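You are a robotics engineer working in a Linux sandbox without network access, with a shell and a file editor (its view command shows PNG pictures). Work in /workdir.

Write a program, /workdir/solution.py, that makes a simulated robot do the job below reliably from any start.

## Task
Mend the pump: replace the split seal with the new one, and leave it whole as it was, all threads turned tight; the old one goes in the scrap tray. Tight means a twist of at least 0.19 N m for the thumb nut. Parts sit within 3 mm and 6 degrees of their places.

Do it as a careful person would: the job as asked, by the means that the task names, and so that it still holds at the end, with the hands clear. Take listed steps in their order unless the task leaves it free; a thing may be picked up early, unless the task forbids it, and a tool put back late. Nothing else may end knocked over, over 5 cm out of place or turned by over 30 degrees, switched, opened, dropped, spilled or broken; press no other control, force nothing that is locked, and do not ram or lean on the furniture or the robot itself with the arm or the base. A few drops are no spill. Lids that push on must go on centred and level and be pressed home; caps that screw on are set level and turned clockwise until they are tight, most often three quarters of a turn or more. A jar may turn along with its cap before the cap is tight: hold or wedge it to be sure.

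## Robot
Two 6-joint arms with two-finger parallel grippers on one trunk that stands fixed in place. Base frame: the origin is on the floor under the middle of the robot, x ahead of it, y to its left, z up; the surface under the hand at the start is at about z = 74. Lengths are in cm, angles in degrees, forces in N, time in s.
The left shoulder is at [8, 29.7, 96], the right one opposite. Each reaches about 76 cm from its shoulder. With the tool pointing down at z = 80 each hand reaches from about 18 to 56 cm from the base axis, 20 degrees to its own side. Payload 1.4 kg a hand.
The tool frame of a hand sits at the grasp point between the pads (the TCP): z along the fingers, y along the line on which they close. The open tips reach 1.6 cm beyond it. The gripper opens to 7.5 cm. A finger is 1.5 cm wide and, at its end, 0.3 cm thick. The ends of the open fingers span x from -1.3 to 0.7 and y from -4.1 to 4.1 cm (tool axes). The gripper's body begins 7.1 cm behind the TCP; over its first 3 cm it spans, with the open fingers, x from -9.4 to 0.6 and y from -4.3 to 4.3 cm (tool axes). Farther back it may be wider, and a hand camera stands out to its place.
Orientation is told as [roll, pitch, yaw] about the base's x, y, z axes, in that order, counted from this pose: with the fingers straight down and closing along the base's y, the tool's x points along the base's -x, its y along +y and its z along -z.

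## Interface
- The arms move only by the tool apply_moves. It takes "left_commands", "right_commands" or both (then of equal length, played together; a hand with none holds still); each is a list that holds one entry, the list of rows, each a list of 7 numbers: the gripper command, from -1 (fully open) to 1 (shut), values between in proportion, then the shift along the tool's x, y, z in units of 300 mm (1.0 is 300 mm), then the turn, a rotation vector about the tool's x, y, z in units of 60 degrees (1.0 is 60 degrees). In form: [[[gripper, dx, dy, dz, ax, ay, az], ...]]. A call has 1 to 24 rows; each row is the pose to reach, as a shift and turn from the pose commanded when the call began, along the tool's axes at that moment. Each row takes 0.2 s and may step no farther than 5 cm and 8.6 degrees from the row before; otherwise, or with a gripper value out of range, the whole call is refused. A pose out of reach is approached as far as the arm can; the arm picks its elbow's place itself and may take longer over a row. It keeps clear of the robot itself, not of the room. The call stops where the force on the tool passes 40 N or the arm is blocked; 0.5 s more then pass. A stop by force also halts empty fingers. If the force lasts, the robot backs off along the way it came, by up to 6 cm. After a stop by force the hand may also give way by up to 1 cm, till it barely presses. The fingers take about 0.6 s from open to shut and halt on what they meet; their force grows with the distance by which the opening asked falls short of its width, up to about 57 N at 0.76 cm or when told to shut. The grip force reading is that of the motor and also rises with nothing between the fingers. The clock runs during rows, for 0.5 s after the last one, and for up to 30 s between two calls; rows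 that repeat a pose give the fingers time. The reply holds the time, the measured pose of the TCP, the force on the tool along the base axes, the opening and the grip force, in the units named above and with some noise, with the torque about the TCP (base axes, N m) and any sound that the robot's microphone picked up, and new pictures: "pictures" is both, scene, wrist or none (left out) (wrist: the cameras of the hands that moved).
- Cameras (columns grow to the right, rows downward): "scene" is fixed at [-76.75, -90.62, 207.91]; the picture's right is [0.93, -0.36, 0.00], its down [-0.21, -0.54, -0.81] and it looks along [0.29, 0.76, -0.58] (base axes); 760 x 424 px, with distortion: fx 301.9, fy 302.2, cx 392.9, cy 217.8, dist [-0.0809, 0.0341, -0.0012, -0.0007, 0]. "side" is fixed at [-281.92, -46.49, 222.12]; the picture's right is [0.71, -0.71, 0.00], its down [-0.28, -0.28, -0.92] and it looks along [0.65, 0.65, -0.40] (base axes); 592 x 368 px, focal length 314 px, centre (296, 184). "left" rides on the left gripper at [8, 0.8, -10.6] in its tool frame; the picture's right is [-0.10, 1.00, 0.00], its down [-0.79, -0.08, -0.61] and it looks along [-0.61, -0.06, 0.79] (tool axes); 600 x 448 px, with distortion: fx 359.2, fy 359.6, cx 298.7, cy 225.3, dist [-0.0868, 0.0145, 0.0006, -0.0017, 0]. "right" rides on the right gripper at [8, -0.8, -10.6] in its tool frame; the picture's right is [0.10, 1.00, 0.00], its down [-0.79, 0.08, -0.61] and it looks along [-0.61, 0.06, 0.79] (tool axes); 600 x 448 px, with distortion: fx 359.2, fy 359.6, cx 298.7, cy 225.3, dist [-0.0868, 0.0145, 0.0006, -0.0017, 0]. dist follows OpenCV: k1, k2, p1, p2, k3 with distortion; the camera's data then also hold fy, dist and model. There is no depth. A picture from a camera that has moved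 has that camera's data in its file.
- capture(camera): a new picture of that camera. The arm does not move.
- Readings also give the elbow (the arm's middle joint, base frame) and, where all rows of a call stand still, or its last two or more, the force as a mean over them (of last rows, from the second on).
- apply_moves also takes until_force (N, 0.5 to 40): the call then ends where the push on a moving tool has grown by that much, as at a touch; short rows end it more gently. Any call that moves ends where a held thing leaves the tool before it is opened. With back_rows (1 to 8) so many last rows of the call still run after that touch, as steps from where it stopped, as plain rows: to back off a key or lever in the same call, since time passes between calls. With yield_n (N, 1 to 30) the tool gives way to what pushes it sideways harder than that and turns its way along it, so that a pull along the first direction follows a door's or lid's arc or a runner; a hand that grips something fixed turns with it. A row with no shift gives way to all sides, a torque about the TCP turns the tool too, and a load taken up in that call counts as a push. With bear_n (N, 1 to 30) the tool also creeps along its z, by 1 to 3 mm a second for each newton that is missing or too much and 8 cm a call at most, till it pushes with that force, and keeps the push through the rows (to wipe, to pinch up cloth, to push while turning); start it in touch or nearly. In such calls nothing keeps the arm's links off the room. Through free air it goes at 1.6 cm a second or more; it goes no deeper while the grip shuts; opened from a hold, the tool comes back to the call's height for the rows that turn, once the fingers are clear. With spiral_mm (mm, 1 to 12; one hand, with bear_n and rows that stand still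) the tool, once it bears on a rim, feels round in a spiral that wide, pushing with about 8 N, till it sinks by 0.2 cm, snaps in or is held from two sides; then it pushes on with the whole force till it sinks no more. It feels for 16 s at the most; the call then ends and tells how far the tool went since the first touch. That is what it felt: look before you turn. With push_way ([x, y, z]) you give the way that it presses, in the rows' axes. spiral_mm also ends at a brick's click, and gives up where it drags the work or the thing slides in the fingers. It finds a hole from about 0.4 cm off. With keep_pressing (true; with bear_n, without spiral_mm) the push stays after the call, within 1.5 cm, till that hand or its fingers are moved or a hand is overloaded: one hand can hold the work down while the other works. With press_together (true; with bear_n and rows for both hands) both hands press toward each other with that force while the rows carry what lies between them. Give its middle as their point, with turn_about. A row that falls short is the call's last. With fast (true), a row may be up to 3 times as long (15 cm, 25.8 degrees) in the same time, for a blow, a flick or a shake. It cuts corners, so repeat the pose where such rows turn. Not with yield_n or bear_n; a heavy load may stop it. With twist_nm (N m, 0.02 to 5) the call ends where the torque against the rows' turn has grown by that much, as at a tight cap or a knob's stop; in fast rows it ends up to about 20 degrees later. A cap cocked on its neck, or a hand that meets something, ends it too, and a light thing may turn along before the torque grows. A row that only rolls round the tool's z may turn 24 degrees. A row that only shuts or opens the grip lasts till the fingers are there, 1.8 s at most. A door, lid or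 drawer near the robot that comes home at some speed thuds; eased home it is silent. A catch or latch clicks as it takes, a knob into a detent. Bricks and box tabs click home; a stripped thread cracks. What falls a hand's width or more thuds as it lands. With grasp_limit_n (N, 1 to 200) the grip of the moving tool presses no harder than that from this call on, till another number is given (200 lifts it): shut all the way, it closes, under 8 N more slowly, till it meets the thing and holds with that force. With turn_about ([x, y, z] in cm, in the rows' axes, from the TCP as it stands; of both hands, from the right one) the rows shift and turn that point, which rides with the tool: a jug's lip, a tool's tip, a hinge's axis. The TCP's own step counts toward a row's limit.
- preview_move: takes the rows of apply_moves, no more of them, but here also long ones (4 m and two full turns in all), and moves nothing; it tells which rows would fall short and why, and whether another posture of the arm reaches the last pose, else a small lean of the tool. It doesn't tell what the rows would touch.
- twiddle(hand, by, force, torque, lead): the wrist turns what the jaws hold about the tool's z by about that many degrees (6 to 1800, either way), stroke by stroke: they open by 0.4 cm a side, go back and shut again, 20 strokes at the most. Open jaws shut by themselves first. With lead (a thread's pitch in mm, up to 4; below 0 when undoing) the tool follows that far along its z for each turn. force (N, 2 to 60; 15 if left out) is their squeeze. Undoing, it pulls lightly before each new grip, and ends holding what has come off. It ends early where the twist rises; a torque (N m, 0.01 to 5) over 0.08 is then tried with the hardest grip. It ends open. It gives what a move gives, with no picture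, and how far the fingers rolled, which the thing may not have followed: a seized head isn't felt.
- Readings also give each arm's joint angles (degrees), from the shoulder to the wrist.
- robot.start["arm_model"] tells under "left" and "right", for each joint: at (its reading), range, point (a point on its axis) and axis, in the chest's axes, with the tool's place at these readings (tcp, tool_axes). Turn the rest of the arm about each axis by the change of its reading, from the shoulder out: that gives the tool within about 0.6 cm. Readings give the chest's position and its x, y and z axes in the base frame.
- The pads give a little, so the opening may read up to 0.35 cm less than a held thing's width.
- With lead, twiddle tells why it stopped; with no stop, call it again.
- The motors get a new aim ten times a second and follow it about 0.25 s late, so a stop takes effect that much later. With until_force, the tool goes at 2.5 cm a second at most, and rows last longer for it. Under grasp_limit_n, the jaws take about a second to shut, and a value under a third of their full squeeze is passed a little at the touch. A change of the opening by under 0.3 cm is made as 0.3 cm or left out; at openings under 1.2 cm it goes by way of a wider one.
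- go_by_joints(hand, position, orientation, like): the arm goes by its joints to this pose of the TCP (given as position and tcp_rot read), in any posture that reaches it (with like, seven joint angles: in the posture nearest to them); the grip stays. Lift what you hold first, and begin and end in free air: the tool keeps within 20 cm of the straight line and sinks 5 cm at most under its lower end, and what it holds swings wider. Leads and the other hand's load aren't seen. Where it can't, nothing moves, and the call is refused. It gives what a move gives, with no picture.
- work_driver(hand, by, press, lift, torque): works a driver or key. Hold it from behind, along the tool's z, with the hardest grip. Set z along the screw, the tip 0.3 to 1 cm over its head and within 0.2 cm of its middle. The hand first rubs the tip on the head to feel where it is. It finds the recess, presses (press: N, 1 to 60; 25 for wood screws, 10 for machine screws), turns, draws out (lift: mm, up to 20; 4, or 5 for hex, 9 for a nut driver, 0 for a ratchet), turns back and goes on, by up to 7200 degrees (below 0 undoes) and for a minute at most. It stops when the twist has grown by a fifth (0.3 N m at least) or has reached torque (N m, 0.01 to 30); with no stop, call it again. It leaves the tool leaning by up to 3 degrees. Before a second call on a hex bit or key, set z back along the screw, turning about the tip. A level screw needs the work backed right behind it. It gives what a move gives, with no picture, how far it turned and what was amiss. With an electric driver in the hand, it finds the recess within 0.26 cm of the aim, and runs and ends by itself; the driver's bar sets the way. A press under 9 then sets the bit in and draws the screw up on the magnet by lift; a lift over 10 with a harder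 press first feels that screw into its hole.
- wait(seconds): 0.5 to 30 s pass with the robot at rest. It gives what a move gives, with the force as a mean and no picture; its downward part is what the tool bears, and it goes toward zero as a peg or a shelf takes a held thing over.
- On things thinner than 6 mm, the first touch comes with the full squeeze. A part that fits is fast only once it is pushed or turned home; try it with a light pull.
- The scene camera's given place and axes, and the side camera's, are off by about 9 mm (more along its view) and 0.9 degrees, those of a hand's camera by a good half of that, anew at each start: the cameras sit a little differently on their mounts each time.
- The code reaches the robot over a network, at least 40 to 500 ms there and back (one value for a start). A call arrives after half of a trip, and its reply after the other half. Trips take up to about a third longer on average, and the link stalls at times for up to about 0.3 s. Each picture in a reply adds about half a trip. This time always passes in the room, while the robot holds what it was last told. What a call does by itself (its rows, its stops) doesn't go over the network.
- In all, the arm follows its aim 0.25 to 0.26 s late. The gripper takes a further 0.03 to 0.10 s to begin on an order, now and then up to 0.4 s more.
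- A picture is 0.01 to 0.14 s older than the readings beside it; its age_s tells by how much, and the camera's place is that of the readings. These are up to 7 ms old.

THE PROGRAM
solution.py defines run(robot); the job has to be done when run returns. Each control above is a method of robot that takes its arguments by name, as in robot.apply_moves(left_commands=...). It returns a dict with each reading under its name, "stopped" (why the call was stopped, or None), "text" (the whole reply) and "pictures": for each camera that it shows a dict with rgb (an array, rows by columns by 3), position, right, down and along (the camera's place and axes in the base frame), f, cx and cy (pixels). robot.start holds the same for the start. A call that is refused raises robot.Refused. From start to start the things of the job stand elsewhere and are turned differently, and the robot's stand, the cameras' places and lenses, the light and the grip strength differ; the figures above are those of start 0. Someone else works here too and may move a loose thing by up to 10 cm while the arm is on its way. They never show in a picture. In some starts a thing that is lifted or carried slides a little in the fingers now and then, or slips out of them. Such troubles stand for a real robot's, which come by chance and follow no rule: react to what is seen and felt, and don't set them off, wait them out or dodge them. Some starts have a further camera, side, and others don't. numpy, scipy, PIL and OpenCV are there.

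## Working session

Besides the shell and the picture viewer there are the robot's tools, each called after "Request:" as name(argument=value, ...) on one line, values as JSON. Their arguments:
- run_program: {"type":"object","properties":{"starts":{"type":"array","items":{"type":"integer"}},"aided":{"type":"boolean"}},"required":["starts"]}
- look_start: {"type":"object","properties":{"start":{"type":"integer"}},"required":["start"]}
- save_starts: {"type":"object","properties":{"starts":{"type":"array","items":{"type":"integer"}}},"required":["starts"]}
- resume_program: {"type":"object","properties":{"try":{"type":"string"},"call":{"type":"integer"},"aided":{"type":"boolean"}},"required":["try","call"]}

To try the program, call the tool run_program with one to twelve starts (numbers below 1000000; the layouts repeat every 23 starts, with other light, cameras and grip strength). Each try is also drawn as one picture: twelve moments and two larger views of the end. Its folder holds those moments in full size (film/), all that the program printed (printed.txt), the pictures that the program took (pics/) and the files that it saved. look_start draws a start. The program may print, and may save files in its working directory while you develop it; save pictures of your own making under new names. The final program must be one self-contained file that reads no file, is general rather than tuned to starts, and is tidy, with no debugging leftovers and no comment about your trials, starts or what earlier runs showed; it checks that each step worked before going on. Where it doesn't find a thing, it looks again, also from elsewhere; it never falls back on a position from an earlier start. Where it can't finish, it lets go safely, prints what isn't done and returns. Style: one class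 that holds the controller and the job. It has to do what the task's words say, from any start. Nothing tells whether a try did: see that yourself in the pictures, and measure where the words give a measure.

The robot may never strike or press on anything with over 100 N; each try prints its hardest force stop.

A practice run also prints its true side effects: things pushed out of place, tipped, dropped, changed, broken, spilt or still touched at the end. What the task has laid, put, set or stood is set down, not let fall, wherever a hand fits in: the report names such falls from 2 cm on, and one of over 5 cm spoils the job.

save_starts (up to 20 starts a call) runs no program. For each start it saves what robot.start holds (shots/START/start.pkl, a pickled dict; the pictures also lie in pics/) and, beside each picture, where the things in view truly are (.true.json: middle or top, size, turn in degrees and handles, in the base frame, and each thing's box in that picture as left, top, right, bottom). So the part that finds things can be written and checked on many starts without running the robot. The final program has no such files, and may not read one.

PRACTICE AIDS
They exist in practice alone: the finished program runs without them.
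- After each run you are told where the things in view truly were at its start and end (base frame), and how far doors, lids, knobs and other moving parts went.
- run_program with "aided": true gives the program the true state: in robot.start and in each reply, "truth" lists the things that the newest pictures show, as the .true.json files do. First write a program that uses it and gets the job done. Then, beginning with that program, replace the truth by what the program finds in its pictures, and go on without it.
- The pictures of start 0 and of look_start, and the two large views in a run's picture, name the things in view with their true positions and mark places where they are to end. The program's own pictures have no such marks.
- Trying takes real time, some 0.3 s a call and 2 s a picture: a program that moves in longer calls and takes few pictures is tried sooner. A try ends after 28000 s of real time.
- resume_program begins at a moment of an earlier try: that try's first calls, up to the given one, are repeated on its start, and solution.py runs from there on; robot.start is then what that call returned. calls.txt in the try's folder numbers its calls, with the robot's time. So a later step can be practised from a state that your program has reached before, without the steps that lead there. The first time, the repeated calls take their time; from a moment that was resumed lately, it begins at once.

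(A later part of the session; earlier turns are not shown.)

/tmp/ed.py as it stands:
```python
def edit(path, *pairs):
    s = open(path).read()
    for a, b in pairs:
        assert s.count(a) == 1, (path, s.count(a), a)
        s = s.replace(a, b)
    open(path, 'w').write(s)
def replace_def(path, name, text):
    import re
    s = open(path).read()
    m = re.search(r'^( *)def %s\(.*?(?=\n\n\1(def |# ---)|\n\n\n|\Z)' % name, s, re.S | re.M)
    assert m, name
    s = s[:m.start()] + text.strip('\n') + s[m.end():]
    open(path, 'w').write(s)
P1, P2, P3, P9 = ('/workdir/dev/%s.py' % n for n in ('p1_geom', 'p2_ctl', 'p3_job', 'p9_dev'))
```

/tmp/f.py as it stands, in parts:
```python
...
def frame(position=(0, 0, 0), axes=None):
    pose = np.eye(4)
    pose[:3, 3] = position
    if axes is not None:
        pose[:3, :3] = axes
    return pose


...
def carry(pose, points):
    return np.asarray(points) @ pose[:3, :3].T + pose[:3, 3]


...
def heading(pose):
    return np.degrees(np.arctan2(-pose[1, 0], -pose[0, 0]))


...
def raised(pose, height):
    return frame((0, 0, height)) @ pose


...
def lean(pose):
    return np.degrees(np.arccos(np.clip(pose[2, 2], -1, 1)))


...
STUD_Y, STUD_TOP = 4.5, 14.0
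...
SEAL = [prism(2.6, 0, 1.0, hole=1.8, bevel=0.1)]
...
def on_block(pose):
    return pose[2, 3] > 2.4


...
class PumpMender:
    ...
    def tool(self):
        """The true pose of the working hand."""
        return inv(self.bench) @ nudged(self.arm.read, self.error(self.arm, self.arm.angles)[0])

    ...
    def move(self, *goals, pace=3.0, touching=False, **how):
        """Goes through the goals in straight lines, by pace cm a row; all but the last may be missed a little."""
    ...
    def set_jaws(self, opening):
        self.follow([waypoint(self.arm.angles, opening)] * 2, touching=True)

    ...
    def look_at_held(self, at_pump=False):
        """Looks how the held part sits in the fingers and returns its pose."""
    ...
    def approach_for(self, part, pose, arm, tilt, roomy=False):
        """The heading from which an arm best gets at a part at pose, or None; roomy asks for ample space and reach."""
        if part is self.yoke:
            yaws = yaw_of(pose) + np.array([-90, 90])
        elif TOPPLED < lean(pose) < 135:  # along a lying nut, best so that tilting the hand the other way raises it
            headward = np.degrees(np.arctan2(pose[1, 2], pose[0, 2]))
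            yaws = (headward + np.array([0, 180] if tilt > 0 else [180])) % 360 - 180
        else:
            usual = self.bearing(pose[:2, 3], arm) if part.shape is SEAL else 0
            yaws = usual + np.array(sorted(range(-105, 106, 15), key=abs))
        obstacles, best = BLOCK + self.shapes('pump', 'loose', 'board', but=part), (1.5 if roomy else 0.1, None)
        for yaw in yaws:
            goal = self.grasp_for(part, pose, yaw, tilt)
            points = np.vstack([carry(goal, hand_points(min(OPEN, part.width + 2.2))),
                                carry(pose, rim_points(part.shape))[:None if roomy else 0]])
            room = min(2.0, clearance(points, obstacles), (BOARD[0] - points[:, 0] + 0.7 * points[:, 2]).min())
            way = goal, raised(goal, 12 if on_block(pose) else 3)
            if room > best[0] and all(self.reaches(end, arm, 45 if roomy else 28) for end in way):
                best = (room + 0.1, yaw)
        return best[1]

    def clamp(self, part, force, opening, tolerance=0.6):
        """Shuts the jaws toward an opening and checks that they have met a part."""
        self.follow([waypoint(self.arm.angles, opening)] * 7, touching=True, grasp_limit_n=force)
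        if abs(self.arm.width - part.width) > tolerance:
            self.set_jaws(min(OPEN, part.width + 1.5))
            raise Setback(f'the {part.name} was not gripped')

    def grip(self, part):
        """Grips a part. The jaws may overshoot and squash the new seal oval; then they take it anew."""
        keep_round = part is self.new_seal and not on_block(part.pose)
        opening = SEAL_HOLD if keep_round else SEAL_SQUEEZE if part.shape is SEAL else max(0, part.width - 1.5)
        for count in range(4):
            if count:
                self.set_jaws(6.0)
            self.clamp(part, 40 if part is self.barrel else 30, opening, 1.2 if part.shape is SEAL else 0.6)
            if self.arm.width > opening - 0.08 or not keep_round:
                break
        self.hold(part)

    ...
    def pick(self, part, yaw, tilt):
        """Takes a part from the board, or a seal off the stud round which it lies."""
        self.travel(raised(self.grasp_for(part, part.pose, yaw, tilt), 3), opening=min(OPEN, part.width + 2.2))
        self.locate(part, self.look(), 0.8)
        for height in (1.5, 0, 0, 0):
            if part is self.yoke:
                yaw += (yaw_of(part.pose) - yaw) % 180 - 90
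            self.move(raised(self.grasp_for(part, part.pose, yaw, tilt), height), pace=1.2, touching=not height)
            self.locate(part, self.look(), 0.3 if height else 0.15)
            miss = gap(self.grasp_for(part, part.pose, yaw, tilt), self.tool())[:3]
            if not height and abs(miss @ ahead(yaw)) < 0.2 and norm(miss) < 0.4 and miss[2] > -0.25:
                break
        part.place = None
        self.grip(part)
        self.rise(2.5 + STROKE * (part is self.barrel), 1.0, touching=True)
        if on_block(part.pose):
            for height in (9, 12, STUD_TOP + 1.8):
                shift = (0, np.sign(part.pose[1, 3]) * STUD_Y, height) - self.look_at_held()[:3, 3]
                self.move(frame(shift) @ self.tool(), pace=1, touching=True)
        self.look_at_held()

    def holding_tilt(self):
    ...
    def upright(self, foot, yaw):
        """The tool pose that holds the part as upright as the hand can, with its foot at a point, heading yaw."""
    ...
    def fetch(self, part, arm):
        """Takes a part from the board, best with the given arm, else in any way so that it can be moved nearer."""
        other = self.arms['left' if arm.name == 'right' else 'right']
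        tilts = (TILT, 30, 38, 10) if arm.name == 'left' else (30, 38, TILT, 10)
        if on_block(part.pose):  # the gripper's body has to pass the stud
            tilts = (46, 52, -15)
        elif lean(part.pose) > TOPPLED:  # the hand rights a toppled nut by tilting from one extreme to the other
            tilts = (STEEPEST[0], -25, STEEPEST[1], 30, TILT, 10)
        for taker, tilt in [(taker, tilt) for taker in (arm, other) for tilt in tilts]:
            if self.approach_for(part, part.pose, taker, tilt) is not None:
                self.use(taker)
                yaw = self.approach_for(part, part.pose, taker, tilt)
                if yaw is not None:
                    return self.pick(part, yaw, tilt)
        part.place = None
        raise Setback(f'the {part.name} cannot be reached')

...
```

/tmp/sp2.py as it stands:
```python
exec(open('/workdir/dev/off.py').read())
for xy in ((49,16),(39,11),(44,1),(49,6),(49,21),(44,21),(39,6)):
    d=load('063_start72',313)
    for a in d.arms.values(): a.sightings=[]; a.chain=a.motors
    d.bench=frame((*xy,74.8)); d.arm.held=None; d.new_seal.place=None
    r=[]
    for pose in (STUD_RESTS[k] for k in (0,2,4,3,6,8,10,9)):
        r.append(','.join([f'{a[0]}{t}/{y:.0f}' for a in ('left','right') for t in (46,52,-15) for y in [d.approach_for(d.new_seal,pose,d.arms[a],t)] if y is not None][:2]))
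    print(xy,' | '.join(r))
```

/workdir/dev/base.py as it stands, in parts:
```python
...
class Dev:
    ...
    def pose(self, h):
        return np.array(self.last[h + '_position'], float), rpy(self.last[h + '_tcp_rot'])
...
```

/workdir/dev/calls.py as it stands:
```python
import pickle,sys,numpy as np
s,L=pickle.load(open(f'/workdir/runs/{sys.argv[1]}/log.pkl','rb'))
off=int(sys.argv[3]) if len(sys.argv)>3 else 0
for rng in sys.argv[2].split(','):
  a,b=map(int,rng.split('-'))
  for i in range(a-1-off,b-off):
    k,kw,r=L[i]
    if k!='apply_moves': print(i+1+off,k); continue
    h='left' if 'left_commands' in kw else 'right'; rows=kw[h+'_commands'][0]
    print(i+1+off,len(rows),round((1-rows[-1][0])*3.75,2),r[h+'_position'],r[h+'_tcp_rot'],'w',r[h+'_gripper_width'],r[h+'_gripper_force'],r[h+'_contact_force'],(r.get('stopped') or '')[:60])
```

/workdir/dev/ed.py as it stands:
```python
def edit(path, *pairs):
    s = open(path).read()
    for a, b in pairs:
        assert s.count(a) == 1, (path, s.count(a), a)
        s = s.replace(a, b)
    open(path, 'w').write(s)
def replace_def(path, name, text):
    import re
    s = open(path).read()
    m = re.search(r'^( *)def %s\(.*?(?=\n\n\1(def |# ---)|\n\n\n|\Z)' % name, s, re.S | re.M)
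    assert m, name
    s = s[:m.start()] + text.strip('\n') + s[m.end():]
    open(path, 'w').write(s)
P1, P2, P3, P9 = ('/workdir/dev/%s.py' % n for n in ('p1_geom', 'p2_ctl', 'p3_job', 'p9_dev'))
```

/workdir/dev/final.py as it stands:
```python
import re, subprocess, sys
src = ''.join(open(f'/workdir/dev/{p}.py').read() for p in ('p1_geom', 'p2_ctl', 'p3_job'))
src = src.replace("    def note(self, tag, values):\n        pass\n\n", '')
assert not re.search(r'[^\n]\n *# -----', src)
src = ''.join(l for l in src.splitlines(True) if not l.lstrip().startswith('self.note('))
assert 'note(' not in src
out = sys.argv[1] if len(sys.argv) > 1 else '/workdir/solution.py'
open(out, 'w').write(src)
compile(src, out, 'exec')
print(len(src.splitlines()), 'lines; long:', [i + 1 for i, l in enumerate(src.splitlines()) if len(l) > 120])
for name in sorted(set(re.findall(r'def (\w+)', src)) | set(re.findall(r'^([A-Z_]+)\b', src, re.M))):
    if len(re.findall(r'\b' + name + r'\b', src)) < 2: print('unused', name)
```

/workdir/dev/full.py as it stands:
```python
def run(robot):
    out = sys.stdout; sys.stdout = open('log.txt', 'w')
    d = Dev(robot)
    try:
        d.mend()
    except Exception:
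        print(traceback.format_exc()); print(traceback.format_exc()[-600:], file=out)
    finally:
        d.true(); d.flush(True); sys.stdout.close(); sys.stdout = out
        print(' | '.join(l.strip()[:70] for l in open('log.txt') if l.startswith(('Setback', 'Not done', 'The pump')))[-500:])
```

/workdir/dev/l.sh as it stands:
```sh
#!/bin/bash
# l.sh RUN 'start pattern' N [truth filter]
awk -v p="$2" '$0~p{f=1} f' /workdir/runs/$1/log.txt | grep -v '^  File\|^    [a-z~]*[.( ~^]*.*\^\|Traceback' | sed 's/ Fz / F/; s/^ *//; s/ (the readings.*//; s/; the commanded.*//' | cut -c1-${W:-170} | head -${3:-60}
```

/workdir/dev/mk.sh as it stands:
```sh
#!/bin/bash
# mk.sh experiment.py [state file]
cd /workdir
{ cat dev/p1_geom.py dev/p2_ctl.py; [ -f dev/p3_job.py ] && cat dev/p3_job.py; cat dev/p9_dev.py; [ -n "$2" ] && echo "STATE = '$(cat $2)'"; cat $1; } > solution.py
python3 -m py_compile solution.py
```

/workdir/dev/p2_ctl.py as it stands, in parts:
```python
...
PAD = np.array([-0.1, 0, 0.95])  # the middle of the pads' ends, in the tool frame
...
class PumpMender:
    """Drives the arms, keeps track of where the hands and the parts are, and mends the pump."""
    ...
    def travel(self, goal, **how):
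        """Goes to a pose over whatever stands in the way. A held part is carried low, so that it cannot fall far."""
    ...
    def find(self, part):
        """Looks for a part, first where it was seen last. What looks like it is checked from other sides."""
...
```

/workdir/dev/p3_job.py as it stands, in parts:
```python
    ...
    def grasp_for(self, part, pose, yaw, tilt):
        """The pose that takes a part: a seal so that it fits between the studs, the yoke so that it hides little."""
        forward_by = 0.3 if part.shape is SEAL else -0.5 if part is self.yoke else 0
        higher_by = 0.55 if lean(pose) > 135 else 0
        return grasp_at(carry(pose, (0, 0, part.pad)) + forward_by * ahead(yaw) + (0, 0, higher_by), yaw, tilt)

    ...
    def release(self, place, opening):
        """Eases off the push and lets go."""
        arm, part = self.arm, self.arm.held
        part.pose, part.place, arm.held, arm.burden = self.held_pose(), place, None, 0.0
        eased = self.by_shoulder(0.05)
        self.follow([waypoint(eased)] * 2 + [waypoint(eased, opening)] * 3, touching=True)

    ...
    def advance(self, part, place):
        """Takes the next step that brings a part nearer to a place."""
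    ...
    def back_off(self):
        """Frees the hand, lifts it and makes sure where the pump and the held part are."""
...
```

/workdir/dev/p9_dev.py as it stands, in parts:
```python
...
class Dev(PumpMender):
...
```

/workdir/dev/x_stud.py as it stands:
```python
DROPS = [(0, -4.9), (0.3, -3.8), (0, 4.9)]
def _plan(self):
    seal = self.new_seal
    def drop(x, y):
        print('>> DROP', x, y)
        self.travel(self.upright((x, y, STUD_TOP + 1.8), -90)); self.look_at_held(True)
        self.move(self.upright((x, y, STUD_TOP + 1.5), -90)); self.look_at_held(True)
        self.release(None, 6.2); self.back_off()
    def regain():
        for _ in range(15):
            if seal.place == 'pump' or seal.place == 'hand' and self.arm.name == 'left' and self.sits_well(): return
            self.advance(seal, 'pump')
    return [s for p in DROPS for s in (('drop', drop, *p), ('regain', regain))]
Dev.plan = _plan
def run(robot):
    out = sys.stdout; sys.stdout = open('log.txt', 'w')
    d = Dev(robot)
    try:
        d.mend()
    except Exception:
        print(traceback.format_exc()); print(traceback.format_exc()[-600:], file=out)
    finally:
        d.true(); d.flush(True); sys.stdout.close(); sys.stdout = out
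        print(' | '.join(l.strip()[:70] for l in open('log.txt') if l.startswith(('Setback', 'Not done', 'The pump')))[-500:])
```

View /workdir/pics/s.png

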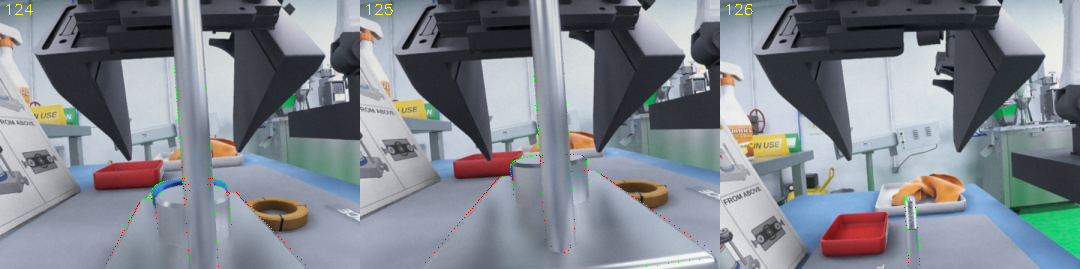

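```bash
cd /workdir; cat > /tmp/e.py <<'E'
exec(open('/workdir/dev/ed.py').read())
edit(P3,
("tilts = (46, 52, -15)","tilts = (-15, -10, -25, 46)"),
("raised(goal, 12 if on_block(pose) else 3)","raised(goal, 5 if on_block(pose) else 3)"),
("""            for height in (9, 12, STUD_TOP + 1.8):
                shift = (0, np.sign(part.pose[1, 3]) * STUD_Y, height) - self.look_at_held()[:3, 3]
                self.move(frame(shift) @ self.tool(), pace=1, touching=True)
        self.look_at_held()
""","""            self.lift_off_stud(np.sign(part.pose[1, 3]) * STUD_Y, yaw)
        self.look_at_held()

    def lift_off_stud(self, y, yaw):
        \"\"\"Draws the held seal up a stud; once the gripper's body is above the stud, the hand may tilt as usual.\"\"\"
        self.move(frame((0, y, 8.5) - self.look_at_held()[:3, 3]) @ self.tool(), pace=1, touching=True)
        for height in (11.5, STUD_TOP + 2):
            self.look_at_held()
            self.move(self.upright((0, y, height), yaw), pace=0.5, touching=True)
"""))
E
python3 /tmp/e.py; python3 dev/final.py /tmp/f.py; sed -i 's/(46,52,-15)/(-15,-10,-25,46)/' /tmp/sp2.py; python3 /tmp/sp2.py; dev/mk.sh dev/x_stud.py runs/063_start72/state_313.txt
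```

```text
1830 lines; long: []
unused __init__
(49, 16) l-15/-114,l-10/-114 | l-15/-99,l-10/-99 | l-15/-114,l-10/-99 | r46/90 | l-15/48,l-10/48 | l-15/48,l-10/33 | l-15/64,l-10/49 | l46/-90
(39, 11) l-15/-112,l-10/-112 | l-15/-81,l-10/-36 | l-15/-81,l-10/-66 | l-15/-90,l-10/-90 | l-15/37,l-10/37 | l-15/37,l-10/37 | l-15/68,l-10/68 | l46/-90
(44, 1) l-15/-133,l-10/-133 | l-15/-147,l-10/-147 | l-15/-146,l-10/-146 | r46/90 | l-15/42,l-10/42 | l-15/43,l-10/28 | l-15/73,l-10/28 | l46/-90
(49, 6) l-15/-140,l-10/-140 | l-15/-139,l-10/-139 | l-15/-139,l-10/-139 | r46/90 | l-15/51,l-10/51 | l-15/51,l-10/51 | l-15/67,l-10/67 | l46/-90
(49, 21) l-15/-109,l-10/-79 | l-15/-93,l-10/-78 | l-15/-93,l-10/-93 | l-15/-90,l-10/-90 | l-15/55,l-10/40 | l-15/55,l-10/40 | l-15/70,l-10/70 | l46/-90
(44, 21) l-15/-111,l-10/-111 | l-15/-65,l-10/-35 | l-15/-65,l-10/-65 | l-15/-90,l-10/-90 | l-15/39,l-10/39 | l-15/39,l-10/39 | l-15/69,l-10/69 | l46/-90
(39, 6) l-15/-102,l-10/-87 | l-15/-102,l-10/-102 | l-15/-116,l-10/-101 | l-10/-90,r46/90 | l-15/45,l-10/45 | l-15/30,l-10/30 | l-15/61,l-10/31 | l46/-90
```

Request:
resume_program(try="063_start72", call=313, aided=true)

```text
start 72: the program ran to its end; ended at 1054 s after 231 calls; force stops 0; side effects: pmp seal is still touched; picture: runs/066_start72/film.png
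truly, at the start (base frame, cm): new seal middle [52.9, -3.1, 75.3], turned -5.0 degrees; pump cylinder middle [44.0, 1.0, 82.2], turned -90.0 degrees; pump piston middle [44.0, 1.0, 85.0], turned -90.0 degrees; stroke spacer middle [44.0, 1.0, 82.2], turned -90.0 degrees; guide bush middle [44.0, 1.0, 86.0], turned -90.0 degrees; pump yoke middle [44.0, 1.0, 86.9], turned -90.0 degrees; thumb nut middle [44.0, 5.5, 88.2], turned -90.0 degrees; thumb nut middle [44.0, -3.5, 88.2], turned -90.0 degrees; split seal middle [44.0, 1.0, 78.5], turned -90.0 degrees; scrap tray top [53.0, -25.5, 75.2], turned -90.0 degrees; valve block middle [44.0, 1.0, 81.8], turned -90.0 degrees; service board middle [44.0, 1.0, 74.4], turned -90.0 degrees; scrap tray middle [53.0, -25.5, 76.2], turned -90.0 degrees
truly, at the end (base frame, cm): new seal middle [43.8, 5.4, 89.9], turned 11.0 degrees; pump cylinder middle [38.3, 14.1, 78.0], turned -90.0 degrees; pump piston middle [38.4, 14.1, 80.8], turned -90.0 degrees; stroke spacer middle [38.3, 14.1, 78.0], turned -90.0 degrees; guide bush middle [38.4, 14.1, 81.8], turned -89.0 degrees; pump yoke middle [47.8, 18.2, 75.3], turned -90.0 degrees; thumb nut middle [38.0, 27.9, 75.6], turned -112.0 degrees; thumb nut middle [38.0, 22.0, 75.6], turned -171.0 degrees; split seal middle [36.8, -6.7, 75.3], turned 17.0 degrees; scrap tray top [53.0, -25.5, 75.2], turned -90.0 degrees; valve block middle [43.9, 1.0, 81.8], turned -89.0 degrees; service board middle [44.0, 1.0, 74.4], turned -90.0 degrees; orange cloth middle [39.4, -47.4, 76.5], its own corners [[48.0, -44.8, 74.5], [46.2, -51.8, 74.5], [42.8, -51.5, 75.0], [33.3, -39.0, 74.5]], 26% lying open; pump leaflet middle [71.1, -2.4, 87.3], turned -91.0 degrees; cloth tray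 middle [41.0, -47.5, 75.2], turned -90.0 degrees; scrap tray middle [53.0, -25.5, 76.2], turned -90.0 degrees
Traceback (most recent call last):
  File "solution.py", line 1969, in run
    d.mend()
    ~~~~~~^^
  File "solution.py", line 1839, in mend
    self.attempt(*steps[0][1:])
    ~~~~~~~~~~~~^^^^^^^^^^^^^^^
  File "solution.py", line 1903, in attempt
    r = super().attempt(*a); self.done += 1
  File "solution.py", line 1814, in attempt
    self.back_off()
    ~~~~~~~~~~~~~^^
  File "solution.py", line 1911, in back_off
    if self.fails > 5 or self.total > 12: raise RuntimeError('dev limit')
                                          ^^^^^^^^^^^^^^^^^^^^^^^^^^^^^^^
RuntimeError: dev limit

n row 10 (left hand): the held thing left the tool;  | Setback: the new seal slipped out of the fingers. | Setback: stopped in row 7 (left hand): the held thing left the tool; t | Setback: the new seal slipped out of the fingers. | Setback: stopped in row 11 (left hand): the held thing left the tool;  | Setback: stopped in row 8 (right hand): the held thing left the tool;  | Setback: the new seal slipped out of the fingers. | Setback: stopped in row 8 (left hand): the held thing left the tool; t
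```

```bash
cd /workdir; W=100 dev/l.sh 066_start72 'DROP' 300 | sed 's/; cylin.*//; s/; yoke.*//' | uniq | grep -v 'locate\|on pump\|^pick\|^v[12]\|^\[call.*stopped\|^spot' | head -70; python3 dev/calls.py 066_start72 336-348 313
```

```text
>> DROP 0 -4.9
held 0 -4.77 16.04 0.03 0.16 -89.94 0.84 F2.6 w 4.83 v117 r0.53/197
held 0.05 -4.86 15.65 0.35 0.18 -90.29 0.81 F0.4 w 4.83 v118 r0.53/195
[call 318] heard: thud
truth new 0.1,-4.8,3.7
>> new seal: None -> pump call 321 t 624.0 left
truth new 0.1,-4.8,3.7
>> new seal: board -> pump call 327 t 641.2 left
held 0.37 -5.16 6.5 -2.05 -2.36 -131.95 0.8 F-0.7 w 5.08 v126 r0.54/486
held -0.15 -4.26 8.51 -1.94 -1.48 -131.81 0.84 F0.4 w 5.08 v127 r0.57/523
held 0.29 -4.81 10.76 -24.13 -11.26 -130.31 0.85 F-0.5 w 5.08 v128 r0.55/414
Setback: stopped in row 10 (left hand): the held thing left the tool
truth new 0.6,-5.1,3.7
Setback: the new seal slipped out of the fingers.
truth new 0.6,-5.1,3.7
>> new seal: None -> pump call 349 t 676.6 left
truth new 0.6,-5.1,3.7
>> new seal: board -> pump call 355 t 693.1 left
held 0.47 -4.92 5.82 -2.44 -0.91 -147.15 0.84 F-2.3 w 5.11 v139 r0.52/493
held -0.09 -4.3 8.46 -2.67 -0.6 -147.26 0.83 F-1.4 w 5.11 v140 r0.49/552
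held -0.11 -4.58 11.46 -26.85 -7.76 -144.79 0.88 F-2.1 w 5.11 v141 r0.57/493
[call 369] heard: thud
Setback: stopped in row 7 (left hand): the held thing left the tool
truth new 0,-4.9,3.7
Setback: the new seal slipped out of the fingers.
truth new 0,-4.9,3.7
>> new seal: None -> pump call 377 t 729.9 left
truth new 0,-4.9,3.7
>> new seal: board -> pump call 383 t 745.9 left
held 0.2 -5.25 6.2 -1.46 -1.96 -132.75 0.81 F-0.4 w 5.08 v152 r0.54/469
held -0.09 -4.63 8.21 -2.15 -1.49 -132.92 0.82 F-0.9 w 5.08 v153 r0.55/516
held 0.93 -5.6 11.17 -23.17 -14.67 -130.41 0.85 F-1.4 w 5.08 v154 r0.55/403
Setback: stopped in row 11 (left hand): the held thing left the tool
truth new 0.7,-4.7,15.5 t20
held 1.29 -5.53 17.49 -19.35 -19.65 -134.51 0.86 F-2.7 w 4.38 v156 r0.56/430
sits 5 0.44 -0.01 1.1 F-2.7 w 4.38 v156 r0.56/430
truth new 1.4,-5.4,17.9 t22
>> new seal: hand -> pump call 400 t 771.6 left
sits 5 0.44 -0.01 1.1 F-2.7 w 4.38 v156 r0.56/430
held -11.69 -14.04 2.91 -24.33 -9.53 -134.21 0.89 F0.6 w 4.38 v157 X0.00/0
truth new -10.9,-13.9,0.5
>> new seal: None -> pump call 407 t 795.2 left
truth new -10.9,-13.9,0.5
>> new seal: board -> pump call 415 t 808.5 left
held -11.44 -13.73 2.6 -0.24 -0.13 -87.97 0.86 F-2.0 w 4.69 v165 X0.00/0
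sits 19.87 0.24 -0.01 0.99 F-2.0 w 4.69 v165 X0.00/0
>> DROP 0.3 -3.8
held 0.24 -3.69 15.6 0.18 0.97 -90.01 0.86 F-2.0 w 4.69 v166 r0.59/220
held 0.1 -3.74 15.13 0.08 0.74 -90.21 0.85 F-1.6 w 4.69 v167 r0.58/227
truth new 0.3,-3.9,4.6 t23
>> new seal: None -> pump call 438 t 843.5 left
truth new 0.3,-3.9,4.6 t23
>> new seal: board -> pump call 444 t 860.1 left
pump 0.46 2.65 1.57 2.07 -2.8 1.75 0.57 687 0 0 F-2.9 w 7.49 v172 
zeros -0.09 1.94 -1.96 3.44 0.2 0.78 F-2.9 w 7.49 v172 
held 0.34 -3.87 6.56 18.46 17.16 -88.26 0.83 F-1.8 w 5.04 v176 r0.62/294
held -0.03 -4.65 8.2 18.1 17.64 -88.53 0.87 F-1.9 w 5.04 v177 r0.67/320
held 0.31 -4.72 11.47 -4.14 -4.47 -86.62 0.9 F-1.1 w 5.04 v178 r0.68/223
Setback: stopped in row 8 (right hand): the held thing left the tool
truth new 0.4,-4.6,15.2 t5
held 0.32 -4.53 16.51 -3.12 -2.28 -87.69 0.85 F0.3 w 4.34 v180 r0.57/252
truth new 0.4,-4.6,16.9 t5
>> new seal: hand -> pump call 465 t 917.9 right
held -3.51 -13.91 3.1 -2.46 -4.67 -51.57 0.88 F2.4 w 4.34 v181 r0.46/154
truth new -3,-14.2,0.5
>> new seal: board -> pump call 472 t 931.6 right
Setback: the new seal slipped out of the fingers.
truth new -3.5,-12.8,0.5
>> new seal: None -> pump call 497 t 973.2 left
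truth new -3.5,-12.8,0.5
336 capture
337 4 4.5 [43.34, -4.15, 85.68] [2.9, 15.5, -130.3] w 5.08 26.7 [3.6, -5.7, 0.4] 
338 capture
339 10 4.5 [44.41, -4.25, 87.96] [2.4, -4.3, -131.5] w 5.08 26.0 [4.9, -4.7, -0.5] 
340 capture
341 12 4.5 [44.47, -4.17, 93.35] [7.6, -4.3, -132.1] w 4.48 0.0 [-1.3, 1.6, 0.2] stopped in row 10 (left hand): the held thing left the tool;
342 2 4.5 [45.16, -4.85, 93.89] [9.8, -4.2, -132.3] w 4.48 0.0 [-0.5, -1.0, 0.5] 
343 capture
344 capture
345 2 5.68 [45.29, -4.92, 93.75] [9.9, -4.3, -132.3] w 5.71 0.1 [-3.0, 3.2, -0.6] 
346 2 5.68 [45.91, -5.6, 94.39] [12.2, -4.2, -132.8] w 5.71 0.0 [-3.4, 3.8, -2.2] 
347 capture
348 19 7.5 [34.99, 7.29, 97.58] [0.0, -21.5, -36.8] w 7.49 0.1 [2.1, -1.5, 1.1] 
```

```bash
cd /workdir; cat > /tmp/e.py <<'E'
exec(open('/workdir/dev/ed.py').read())
edit(P3,
("""        for count in range(4):
            if count:
                self.set_jaws(6.0)
            self.clamp(part, 40 if part is self.barrel else 30, opening,""","""        force = 40 if part is self.barrel else 7 if part.shape is SEAL and on_block(part.pose) else 30
        for count in range(4):
            if count:
                self.set_jaws(6.0)
            self.clamp(part, force, opening,"""))
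edit(P9,("self.fails > 5 or self.total > 12","self.fails > 9 or self.total > 18"))
E
python3 /tmp/e.py; python3 dev/final.py /tmp/f.py; sed -i '1s/.*/DROPS = [(0, -4.9), (0, 4.9), (0.4, -5.2)]/' dev/x_stud.py;  dev/mk.sh dev/x_stud.py runs/063_start72/state_313.txt; W=110 dev/l.sh 066_start72 'call 472' 16 | sed 's/; cylin.*//; s/; yoke.*//';  python3 dev/calls.py 066_start72 482-492 313
```

```text
1831 lines; long: []
unused __init__
>> new seal: board -> pump call 472 t 931.6 right
locate new seal -3.28 -14.22 -0.11 0.23 0.27 -51.5 0.88 144 F0.4 w 7.38 v184 X0.53/112
locate new seal -3.05 -14.01 -0.09 0.21 0.18 -51.5 0.86 144 F-0.2 w 7.38 v185 X0.55/98
pick -0.07 0.4 -1.8 F-0.2 w 7.38 v185 X0.55/98
locate new seal -3.1 -14.07 -0.1 0.21 0.28 -51.5 0.85 143 F0.9 w 7.38 v186 X0.45/107
pick -0.06 0.06 -0.36 F0.9 w 7.38 v186 X0.45/107
locate new seal -3.13 -14.06 -0.09 0.14 0.23 -51.5 0.85 142 F0.4 w 7.38 v187 X0.44/107
pick -0.14 0.14 -0.26 F0.4 w 7.38 v187 X0.44/107
locate new seal -3.09 -14.1 0 0.23 0.18 -51.5 0.84 143 F0.1 w 7.38 v188 X0.44/104
pick -0.02 0.14 -0.13 F0.1 w 7.38 v188 X0.44/104
Setback: the new seal slipped out of the fingers.
truth new -3.5,-12.8,0.5
truth new -3.5,-12.8,0.5
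>> new seal: None -> pump call 497 t 973.2 left
on pump new seal 0.02 0.02 3.41 0.13 -0.7 0 0 66 F-1.9 w 7.49 v193 r0.59/356
spot new seal -3.69 -12.8 -0.18 0.28 0.15 0 0.87 146 F-1.9 w 7.49 v193 r0.59/356
482 2 7.3 [40.62, -14.16, 77.37] [1.1, -22.7, -65.1] w 7.38 0.0 [-2.1, 3.2, 0.4] 
483 capture
484 2 7.3 [40.54, -14.21, 77.33] [0.9, -22.7, -65.1] w 7.38 0.1 [-0.3, -1.5, 0.1] 
485 capture
486 7 4.85 [40.64, -14.33, 77.5] [1.1, -23.0, -65.4] w 4.69 1.0 [1.4, -1.7, -0.5] 
487 2 6.0 [40.72, -14.45, 77.91] [1.2, -23.2, -65.8] w 5.98 0.1 [4.0, -3.2, -0.8] 
488 7 4.85 [40.71, -14.44, 78.17] [1.4, -23.0, -66.2] w 4.83 0.0 [-3.0, 3.0, -1.0] 
489 4 4.85 [40.97, -14.53, 81.07] [2.3, -22.9, -66.8] w 4.83 0.1 [0.3, 0.2, -1.9] 
490 capture
491 2 6.03 [41.0, -14.49, 81.22] [2.3, -23.0, -66.9] w 6.05 0.0 [-0.8, 1.7, 0.0] 
492 3 6.03 [41.31, -14.33, 84.63] [3.0, -23.2, -67.5] w 6.05 0.0 [-4.3, 4.7, -0.8] 
```

Request:
resume_program(try="063_start72", call=313, aided=true)

```text
start 72: the program ran to its end; ended at 1026 s after 221 calls; force stops 0; side effects: none; picture: runs/067_start72/film.png
truly, at the start (base frame, cm): new seal middle [52.9, -3.1, 75.3], turned -5.0 degrees; pump cylinder middle [44.0, 1.0, 82.2], turned -90.0 degrees; pump piston middle [44.0, 1.0, 85.0], turned -90.0 degrees; stroke spacer middle [44.0, 1.0, 82.2], turned -90.0 degrees; guide bush middle [44.0, 1.0, 86.0], turned -90.0 degrees; pump yoke middle [44.0, 1.0, 86.9], turned -90.0 degrees; thumb nut middle [44.0, 5.5, 88.2], turned -90.0 degrees; thumb nut middle [44.0, -3.5, 88.2], turned -90.0 degrees; split seal middle [44.0, 1.0, 78.5], turned -90.0 degrees; scrap tray top [53.0, -25.5, 75.2], turned -90.0 degrees; valve block middle [44.0, 1.0, 81.8], turned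 -90.0 degrees; service board middle [44.0, 1.0, 74.4], turned -90.0 degrees; scrap tray middle [53.0, -25.5, 76.2], turned -90.0 degrees
truly, at the end (base frame, cm): new seal middle [45.2, 5.3, 78.5], turned -5.0 degrees; pump cylinder middle [38.3, 14.1, 78.0], turned -90.0 degrees; pump piston middle [38.4, 14.1, 80.8], turned -90.0 degrees; stroke spacer middle [38.3, 14.1, 78.0], turned -90.0 degrees; guide bush middle [38.4, 14.1, 81.8], turned -89.0 degrees; pump yoke middle [47.8, 18.2, 75.3], turned -90.0 degrees; thumb nut middle [38.0, 27.9, 75.6], turned -112.0 degrees; thumb nut middle [38.0, 22.0, 75.6], turned -171.0 degrees; split seal middle [36.8, -6.7, 75.3], turned 17.0 degrees; scrap tray top [53.0, -25.5, 75.2], turned -90.0 degrees; valve block middle [44.0, 1.0, 81.8], turned -90.0 degrees; service board middle [44.0, 1.0, 74.4], turned -90.0 degrees; orange cloth middle [39.4, -47.4, 76.5], its own corners [[48.0, -44.8, 74.5], [46.2, -51.8, 74.5], [42.8, -51.5, 75.0], [33.3, -39.0, 74.5]], 26% lying open; cloth tray middle [41.0, -47.5, 75.2], turned -90.0 degrees; pump leaflet middle [71.1, -2.4, 87.3], turned -91.0 degrees; scrap tray middle [53.0, -25.5, 76.2], turned -90.0 degrees
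_held
    raise Setback(f'the {part.name} slipped out of the fingers')
<run_path>.Setback: the new seal slipped out of the fingers

During handling of the above exception, another exception occurred:

Traceback (most recent call last):
  File "solution.py", line 1970, in run
    d.mend()
    ~~~~~~^^
  File "solution.py", line 1846, in mend
    self.back_off()
    ~~~~~~~~~~~~~^^
  File "solution.py", line 1912, in back_off
    if self.fails > 9 or self.total > 18: raise RuntimeError('dev limit')
                                          ^^^^^^^^^^^^^^^^^^^^^^^^^^^^^^^
RuntimeError: dev limit

t hand): the held thing left the tool;  | Setback: the new seal slipped out of the fingers. | Setback: stopped in row 10 (left hand): the held thing left the tool;  | Setback: the new seal slipped out of the fingers. | Setback: stopped in row 4 (left hand): the held thing left the tool; t | Setback: the new seal slipped out of the fingers. | Setback: stopped in row 8 (left hand): the held thing left the tool; t | Setback: the new seal slipped out of the fingers. | Not done: regain; drop; regain.
```

```bash
cd /workdir; W=100 dev/l.sh 067_start72 'DROP' 300 | sed 's/; cylin.*//; s/; yoke.*//' | uniq | grep -v 'locate\|on pump\|^pick\|^v[12]\|thud\|^spot\|^Setback\|^>> new\|^sits' | uniq | head -48
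```

```text
>> DROP 0 -4.9
held 0 -4.77 16.04 0.03 0.16 -89.94 0.84 F2.6 w 4.83 v117 r0.53/197
held 0.03 -4.83 15.64 0.38 0.38 -90.19 0.82 F0.5 w 4.83 v118 r0.53/193
truth new 0,-4.7,3.7
held 0.32 -5.03 6.02 -0.98 -1.21 -131.71 0.8 F-1.3 w 5.11 v126 r0.54/472
held -0.04 -4.45 8.18 -1.58 -0.96 -131.51 0.85 F-1.1 w 5.11 v127 r0.55/515
held -0.12 -4.48 11.04 -24.14 -9.99 -130.33 0.85 F1.3 w 5.11 v128 r0.56/414
[call 341 stopped: stopped in row 10 (left hand): the held thing left the tool
truth new -1.2,-4.8,3.7
held -1.3 -4.54 5.34 -0.71 0.3 -133.34 0.77 F-1.5 w 5.11 v140 r0.61/339
held -0.05 -4.53 8.11 -0.4 0.22 -133.4 0.82 F-0.2 w 5.11 v141 r0.59/526
held 0.04 -4.45 11.15 -24.47 -10.05 -131.48 0.86 F-0.8 w 5.11 v142 r0.54/424
[call 371 stopped: stopped in row 10 (left hand): the held thing left the tool
truth new 1,-4.8,15.3 t21
held 1.77 -5.55 16.75 -16.62 -19.38 -132.35 0.82 F-2.4 w 4.38 v144 r0.55/447
truth new 1.7,-5.5,17.1 t22
held -11.26 -14.14 3.32 -21.65 -9.78 -130.94 0.87 F0.5 w 4.38 v145 X0.00/0
truth new -11,-14.4,0.5
held -10.86 -15.05 2.59 0.35 0.06 -73.63 0.89 F-1.6 w 4.9 v150 X0.00/0
>> DROP 0 4.9
held 0.21 4.89 15.71 -0.21 0 -89.83 0.86 F-0.5 w 4.9 v151 r0.62/354
held 0.29 4.78 15.42 0.26 -0.16 -89.83 0.84 F1.7 w 4.9 v152 r0.63/361
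truth new 0.3,5.1,3.7
held 0.4 5.23 5.4 1.07 -2.12 42.21 0.81 F-1.9 w 5.11 v160 r0.48/519
held 0.15 4.69 8.44 0.95 -2.95 42.35 0.86 F-1.6 w 5.11 v161 r0.47/612
held -0.02 4.67 11.43 7.77 -20.55 41.65 0.88 F1.0 w 5.11 v162 r0.57/465
[call 418 stopped: stopped in row 10 (left hand): the held thing left the tool
truth new 0.2,4.7,3.7
held 0.26 4.75 5.48 0.84 -2.09 41.72 0.84 F-2.9 w 5.11 v173 r0.50/529
held 0.14 4.75 8.48 0.91 -2.49 41.73 0.87 F-2.2 w 5.11 v174 r0.49/617
held -0.02 4.67 11.45 7.85 -20.45 41.3 0.86 F0.7 w 5.11 v175 r0.58/467
[call 446 stopped: stopped in row 10 (left hand): the held thing left the tool
truth new 1,4.3,3.7
held 1.08 4.27 5.85 0.5 -1.13 57.25 0.82 F-1.5 w 5.11 v186 r0.56/332
held 0.02 4.54 8.42 1.26 -1.81 57.51 0.83 F-0.5 w 5.11 v187 r0.55/477
held 0.14 4.69 11.36 10.48 -19.33 56.26 0.87 F-1.4 w 5.11 v188 r0.58/371
[call 475 stopped: stopped in row 10 (left hand): the held thing left the tool
truth new 0.2,4.7,3.7
held 0.19 4.94 5.79 0.63 -2.37 42.09 0.83 F-1.6 w 5.04 v200 r0.49/537
[call 501 stopped: stopped in row 4 (left hand): the held thing left the tool
truth new 0.4,4.7,3.7
held 0.51 4.96 5.74 0.58 -1.81 42.18 0.85 F-2.3 w 5.08 v212 r0.47/515
held 0.24 4.83 8.45 0.57 -2.27 42.06 0.86 F-1.9 w 5.08 v213 r0.44/606
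held 0.04 4.56 11.33 7.81 -20.63 41.24 0.86 F-0.1 w 5.08 v214 r0.59/464
[call 531 stopped: stopped in row 8 (left hand): the held thing left the tool
truth new 1.2,4.3,3.7
Not done: regain; drop; regain.
self.attempt(*steps[0][1:])
```

```bash
cd /workdir; cat > dev/x_stud2.py <<'E'
TRIALS = [(1, 4.5), (1, 4.5), (1, 4.5), (30, 4.0), (30, 4.0), (30, 4.0), (30, 5.02), (30, 5.02), (30, 5.02), (2, 4.85), (2, 4.85)]
def _plan(self):
    seal = self.new_seal
    def trial(force, opening):
        if self.arm.held:
            self.travel(self.upright((0, -4.9, STUD_TOP + 1.6), heading(self.tool()))); self.look_at_held()
            self.move(self.upright((0, -4.9, STUD_TOP - 1), heading(self.tool())), pace=1)
            self.release(None, 6.2); self.back_off()
        self.find(seal)
        Dev.clamp = lambda s, part, f, o, t=.6: PumpMender.clamp(s, part, force, opening, t)
        try:
            try: self.advance(seal, 'pump')
            except Setback as e:
                print('Setback', e); self.fails = self.total = 0; self.back_off()
        except Setback as e: print('Setback', e); self.back_off()
        print('RESULT', force, opening, seal.place, self.arm.width, self.arm.held and carry(inv(self.arm.grip), PAD))
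    return [('trial', trial, *p) for p in TRIALS]
Dev.plan = _plan
E
cat dev/full.py | sed 's/\[-500:\]/[-100:]/' >> dev/x_stud2.py; python3 - <<'E'
exec(open('/workdir/dev/ed.py').read())
edit(P3,("higher_by = 0.55 if lean(pose) > 135 else 0","higher_by = 0.55 if lean(pose) > 135 else -0.15 if on_block(pose) else 0"))
E
dev/mk.sh dev/x_stud2.py runs/063_start72/state_313.txt
```

```text
(no output)
```

Request:
resume_program(try="063_start72", call=313, aided=true)

```text
start 72: the program ran to its end; ended at 951 s after 162 calls; force stops 0; side effects: none; picture: runs/068_start72/film.png
truly, at the start (base frame, cm): new seal middle [52.9, -3.1, 75.3], turned -5.0 degrees; pump cylinder middle [44.0, 1.0, 82.2], turned -90.0 degrees; pump piston middle [44.0, 1.0, 85.0], turned -90.0 degrees; stroke spacer middle [44.0, 1.0, 82.2], turned -90.0 degrees; guide bush middle [44.0, 1.0, 86.0], turned -90.0 degrees; pump yoke middle [44.0, 1.0, 86.9], turned -90.0 degrees; thumb nut middle [44.0, 5.5, 88.2], turned -90.0 degrees; thumb nut middle [44.0, -3.5, 88.2], turned -90.0 degrees; split seal middle [44.0, 1.0, 78.5], turned -90.0 degrees; scrap tray top [53.0, -25.5, 75.2], turned -90.0 degrees; valve block middle [44.0, 1.0, 81.8], turned -90.0 degrees; service board middle [44.0, 1.0, 74.4], turned -90.0 degrees; scrap tray middle [53.0, -25.5, 76.2], turned -90.0 degrees
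truly, at the end (base frame, cm): new seal middle [43.8, -3.8, 78.5], turned 60.0 degrees; pump yoke middle [47.8, 18.2, 75.3], turned -90.0 degrees; split seal middle [36.8, -6.7, 75.3], turned 17.0 degrees; scrap tray top [53.0, -25.5, 75.2], turned -90.0 degrees; orange cloth middle [39.4, -47.4, 76.5], its own corners [[48.0, -44.8, 74.5], [46.2, -51.8, 74.5], [42.8, -51.5, 75.0], [33.3, -39.0, 74.5]], 26% lying open; cloth tray middle [41.0, -47.5, 75.2], turned -90.0 degrees; scrap tray middle [53.0, -25.5, 76.2], turned -90.0 degrees
etback the new seal cannot be reached | The pump is mended, and the old seal lies in the scrap tray.
```

```bash
cd /workdir; grep -E '^RESULT|^Setback' runs/068_start72/log.txt | cut -c1-70
```

```text
Setback the new seal cannot be reached
RESULT 1 4.5 None 7.35 None
Setback stopped in row 8 (left hand): the held thing left the tool; th
Setback the new seal slipped out of the fingers
RESULT 1 4.5 None 5.63 None
Setback stopped in row 9 (left hand): the held thing left the tool; th
Setback the new seal slipped out of the fingers
RESULT 1 4.5 None 5.77 None
Setback stopped in row 7 (left hand): the held thing left the tool; th
Setback the new seal slipped out of the fingers
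RESULT 30 4.0 None 5.32 None
Setback the new seal cannot be reached
RESULT 30 4.0 None 7.49 None
Setback the new seal cannot be reached
RESULT 30 4.0 None 7.49 None
Setback the new seal cannot be reached
RESULT 30 5.02 None 7.49 None
Setback the new seal cannot be reached
RESULT 30 5.02 None 7.49 None
Setback the new seal cannot be reached
RESULT 30 5.02 None 7.49 None
Setback the new seal cannot be reached
RESULT 2 4.85 None 7.49 None
Setback the new seal cannot be reached
RESULT 2 4.85 None 7.49 None
```

```bash
cd /workdir; python3 - <<'E'
exec(open('/workdir/dev/ed.py').read())
edit(P3,("higher_by = 0.55 if lean(pose) > 135 else -0.15 if on_block(pose) else 0","higher_by = 0.55 if lean(pose) > 135 else 0"))
E
sed -i '1s/.*/TRIALS = [(30, 5.0)] * 4 + [(30, 4.85)] * 4/' dev/x_stud2.py; dev/mk.sh dev/x_stud2.py runs/063_start72/state_313.txt
```

```text
(no output)
```

Request:
resume_program(try="063_start72", call=313, aided=true)

```text
start 72: the program ran to its end; ended at 1051 s after 229 calls; force stops 0; side effects: pmp seal is still touched; picture: runs/069_start72/film.png
truly, at the start (base frame, cm): new seal middle [52.9, -3.1, 75.3], turned -5.0 degrees; pump cylinder middle [44.0, 1.0, 82.2], turned -90.0 degrees; pump piston middle [44.0, 1.0, 85.0], turned -90.0 degrees; stroke spacer middle [44.0, 1.0, 82.2], turned -90.0 degrees; guide bush middle [44.0, 1.0, 86.0], turned -90.0 degrees; pump yoke middle [44.0, 1.0, 86.9], turned -90.0 degrees; thumb nut middle [44.0, 5.5, 88.2], turned -90.0 degrees; thumb nut middle [44.0, -3.5, 88.2], turned -90.0 degrees; split seal middle [44.0, 1.0, 78.5], turned -90.0 degrees; scrap tray top [53.0, -25.5, 75.2], turned -90.0 degrees; valve block middle [44.0, 1.0, 81.8], turned -90.0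 degrees; service board middle [44.0, 1.0, 74.4], turned -90.0 degrees; scrap tray middle [53.0, -25.5, 76.2], turned -90.0 degrees
truly, at the end (base frame, cm): new seal middle [27.2, 37.1, 96.5], turned 142.0 degrees; pump cylinder middle [38.3, 14.1, 78.0], turned -90.0 degrees; pump piston middle [38.4, 14.1, 80.8], turned -90.0 degrees; pump yoke middle [47.8, 18.2, 75.3], turned -90.0 degrees; split seal middle [36.8, -6.7, 75.3], turned 17.0 degrees; scrap tray top [53.0, -25.5, 75.2], turned -90.0 degrees; orange cloth middle [39.4, -47.4, 76.5], its own corners [[48.0, -44.8, 74.5], [46.2, -51.8, 74.5], [42.8, -51.5, 75.0], [33.3, -39.0, 74.5]], 26% lying open; cloth tray middle [41.0, -47.5, 75.2], turned -90.0 degrees; scrap tray middle [53.0, -25.5, 76.2], turned -90.0 degrees
nd): the held thing left the tool; th | The pump is mended, and the old seal lies in the scrap tray.
```

```bash
cd /workdir; grep -E '^RESULT|^Setback' runs/069_start72/log.txt | cut -c1-70
```

```text
Setback stopped in row 4 (left hand): the held thing left the tool; th
Setback stopped in row 2 (left hand): the held thing left the tool; th
Setback: the new seal slipped out of the fingers.
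Setback stopped in row 4 (left hand): the held thing left the tool; th
Setback the new seal slipped out of the fingers
RESULT 30 5.0 None 6.23 None
Setback the new seal slipped out of the fingers
RESULT 30 5.0 None 6.19 None
Setback the new seal slipped out of the fingers
RESULT 30 5.0 None 6.33 None
Setback the new seal slipped out of the fingers
RESULT 30 5.0 None 6.33 None
Setback stopped in row 5 (left hand): the held thing left the tool; th
RESULT 30 4.85 hand 4.69 [ 0.48 -0.04  1.3 ]
Setback stopped in row 7 (left hand): the held thing left the tool; th
Setback the new seal slipped out of the fingers
RESULT 30 4.85 None 6.16 None
Setback stopped in row 7 (left hand): the held thing left the tool; th
Setback the new seal slipped out of the fingers
RESULT 30 4.85 None 5.98 None
Setback stopped in row 7 (left hand): the held thing left the tool; th
RESULT 30 4.85 hand 4.72 [ 0.44 -0.01  1.37]
```

```bash
cd /workdir; python3 - <<'E'
exec(open('/workdir/dev/ed.py').read())
edit(P3,("forward_by = 0.3 if part.shape is SEAL else","forward_by = 0.3 if part.shape is SEAL and not on_block(pose) else"),
("40 if part is self.barrel else 7 if part.shape","40 if part is self.barrel else 200 if part.shape"))
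E
sed -i '1s/.*/TRIALS = [(200, 4.5)] * 7/' dev/x_stud2.py; sed -i 's/^            self.move(self.upright((0, -4.9, STUD_TOP - 1).*/            self.move(self.upright((0, -4.9, STUD_TOP + 1.0), heading(self.tool())), pace=1)/' dev/x_stud2.py; dev/mk.sh dev/x_stud2.py runs/063_start72/state_313.txt
```

```text
(no output)
```

Request:
resume_program(try="063_start72", call=313, aided=true)

```text
start 72: the program ran to its end; ended at 940 s after 187 calls; force stops 0; side effects: none; picture: runs/070_start72/film.png
truly, at the start (base frame, cm): new seal middle [52.9, -3.1, 75.3], turned -5.0 degrees; pump cylinder middle [44.0, 1.0, 82.2], turned -90.0 degrees; pump piston middle [44.0, 1.0, 85.0], turned -90.0 degrees; stroke spacer middle [44.0, 1.0, 82.2], turned -90.0 degrees; guide bush middle [44.0, 1.0, 86.0], turned -90.0 degrees; pump yoke middle [44.0, 1.0, 86.9], turned -90.0 degrees; thumb nut middle [44.0, 5.5, 88.2], turned -90.0 degrees; thumb nut middle [44.0, -3.5, 88.2], turned -90.0 degrees; split seal middle [44.0, 1.0, 78.5], turned -90.0 degrees; scrap tray top [53.0, -25.5, 75.2], turned -90.0 degrees; valve block middle [44.0, 1.0, 81.8], turned -90.0 degrees; service board middle [44.0, 1.0, 74.4], turned -90.0 degrees; scrap tray middle [53.0, -25.5, 76.2], turned -90.0 degrees
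truly, at the end (base frame, cm): new seal middle [44.4, -4.1, 87.0], turned 41.0 degrees; pump yoke middle [47.8, 18.2, 75.3], turned -90.0 degrees; split seal middle [36.8, -6.7, 75.3], turned 17.0 degrees; scrap tray top [53.0, -25.5, 75.2], turned -90.0 degrees; orange cloth middle [39.4, -47.4, 76.5], its own corners [[48.0, -44.8, 74.5], [46.2, -51.8, 74.5], [42.8, -51.5, 75.0], [33.3, -39.0, 74.5]], 26% lying open; cloth tray middle [41.0, -47.5, 75.2], turned -90.0 degrees; scrap tray middle [53.0, -25.5, 76.2], turned -90.0 degrees
e new seal slipped out of the fingers | The pump is mended, and the old seal lies in the scrap tray.
```

```bash
cd /workdir; grep -E '^RESULT|^Setback|^>> new' -A0 runs/070_start72/log.txt | grep -v '^--\|^>>' | cut -c1-70; grep -B1 '^>> new' runs/070_start72/log.txt | grep truth | cut -c1-32
```

```text
Setback stopped in row 7 (left hand): the held thing left the tool; th
Setback the new seal slipped out of the fingers
RESULT 200 4.5 None 5.67 None
Setback stopped in row 7 (left hand): the held thing left the tool; th
Setback the new seal slipped out of the fingers
RESULT 200 4.5 None 5.71 None
Setback stopped in row 4 (left hand): the held thing left the tool; th
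Setback the new seal slipped out of the fingers
RESULT 200 4.5 None 5.71 None
Setback stopped in row 8 (left hand): the held thing left the tool; th
Setback the new seal slipped out of the fingers
RESULT 200 4.5 None 5.74 None
Setback stopped in row 5 (left hand): the held thing left the tool; th
Setback the new seal slipped out of the fingers
RESULT 200 4.5 None 5.71 None
Setback stopped in row 6 (left hand): the held thing left the tool; th
Setback the new seal slipped out of the fingers
RESULT 200 4.5 None 5.74 None
Setback stopped in row 7 (left hand): the held thing left the tool; th
Setback the new seal slipped out of the fingers
RESULT 200 4.5 None 5.74 None
     truth new -0.2,-4.7,3.7; yo
     truth new 0.1,-5,3.7; yoke 
     truth new 0.4,-5.3,3.7; yok
     truth new 0.6,-5.4,3.7; yok
     truth new 0.2,-5,3.7; yoke 
     truth new -0.3,-4.9,3.7; yo
     truth new -0.4,-5,3.7; yoke
```

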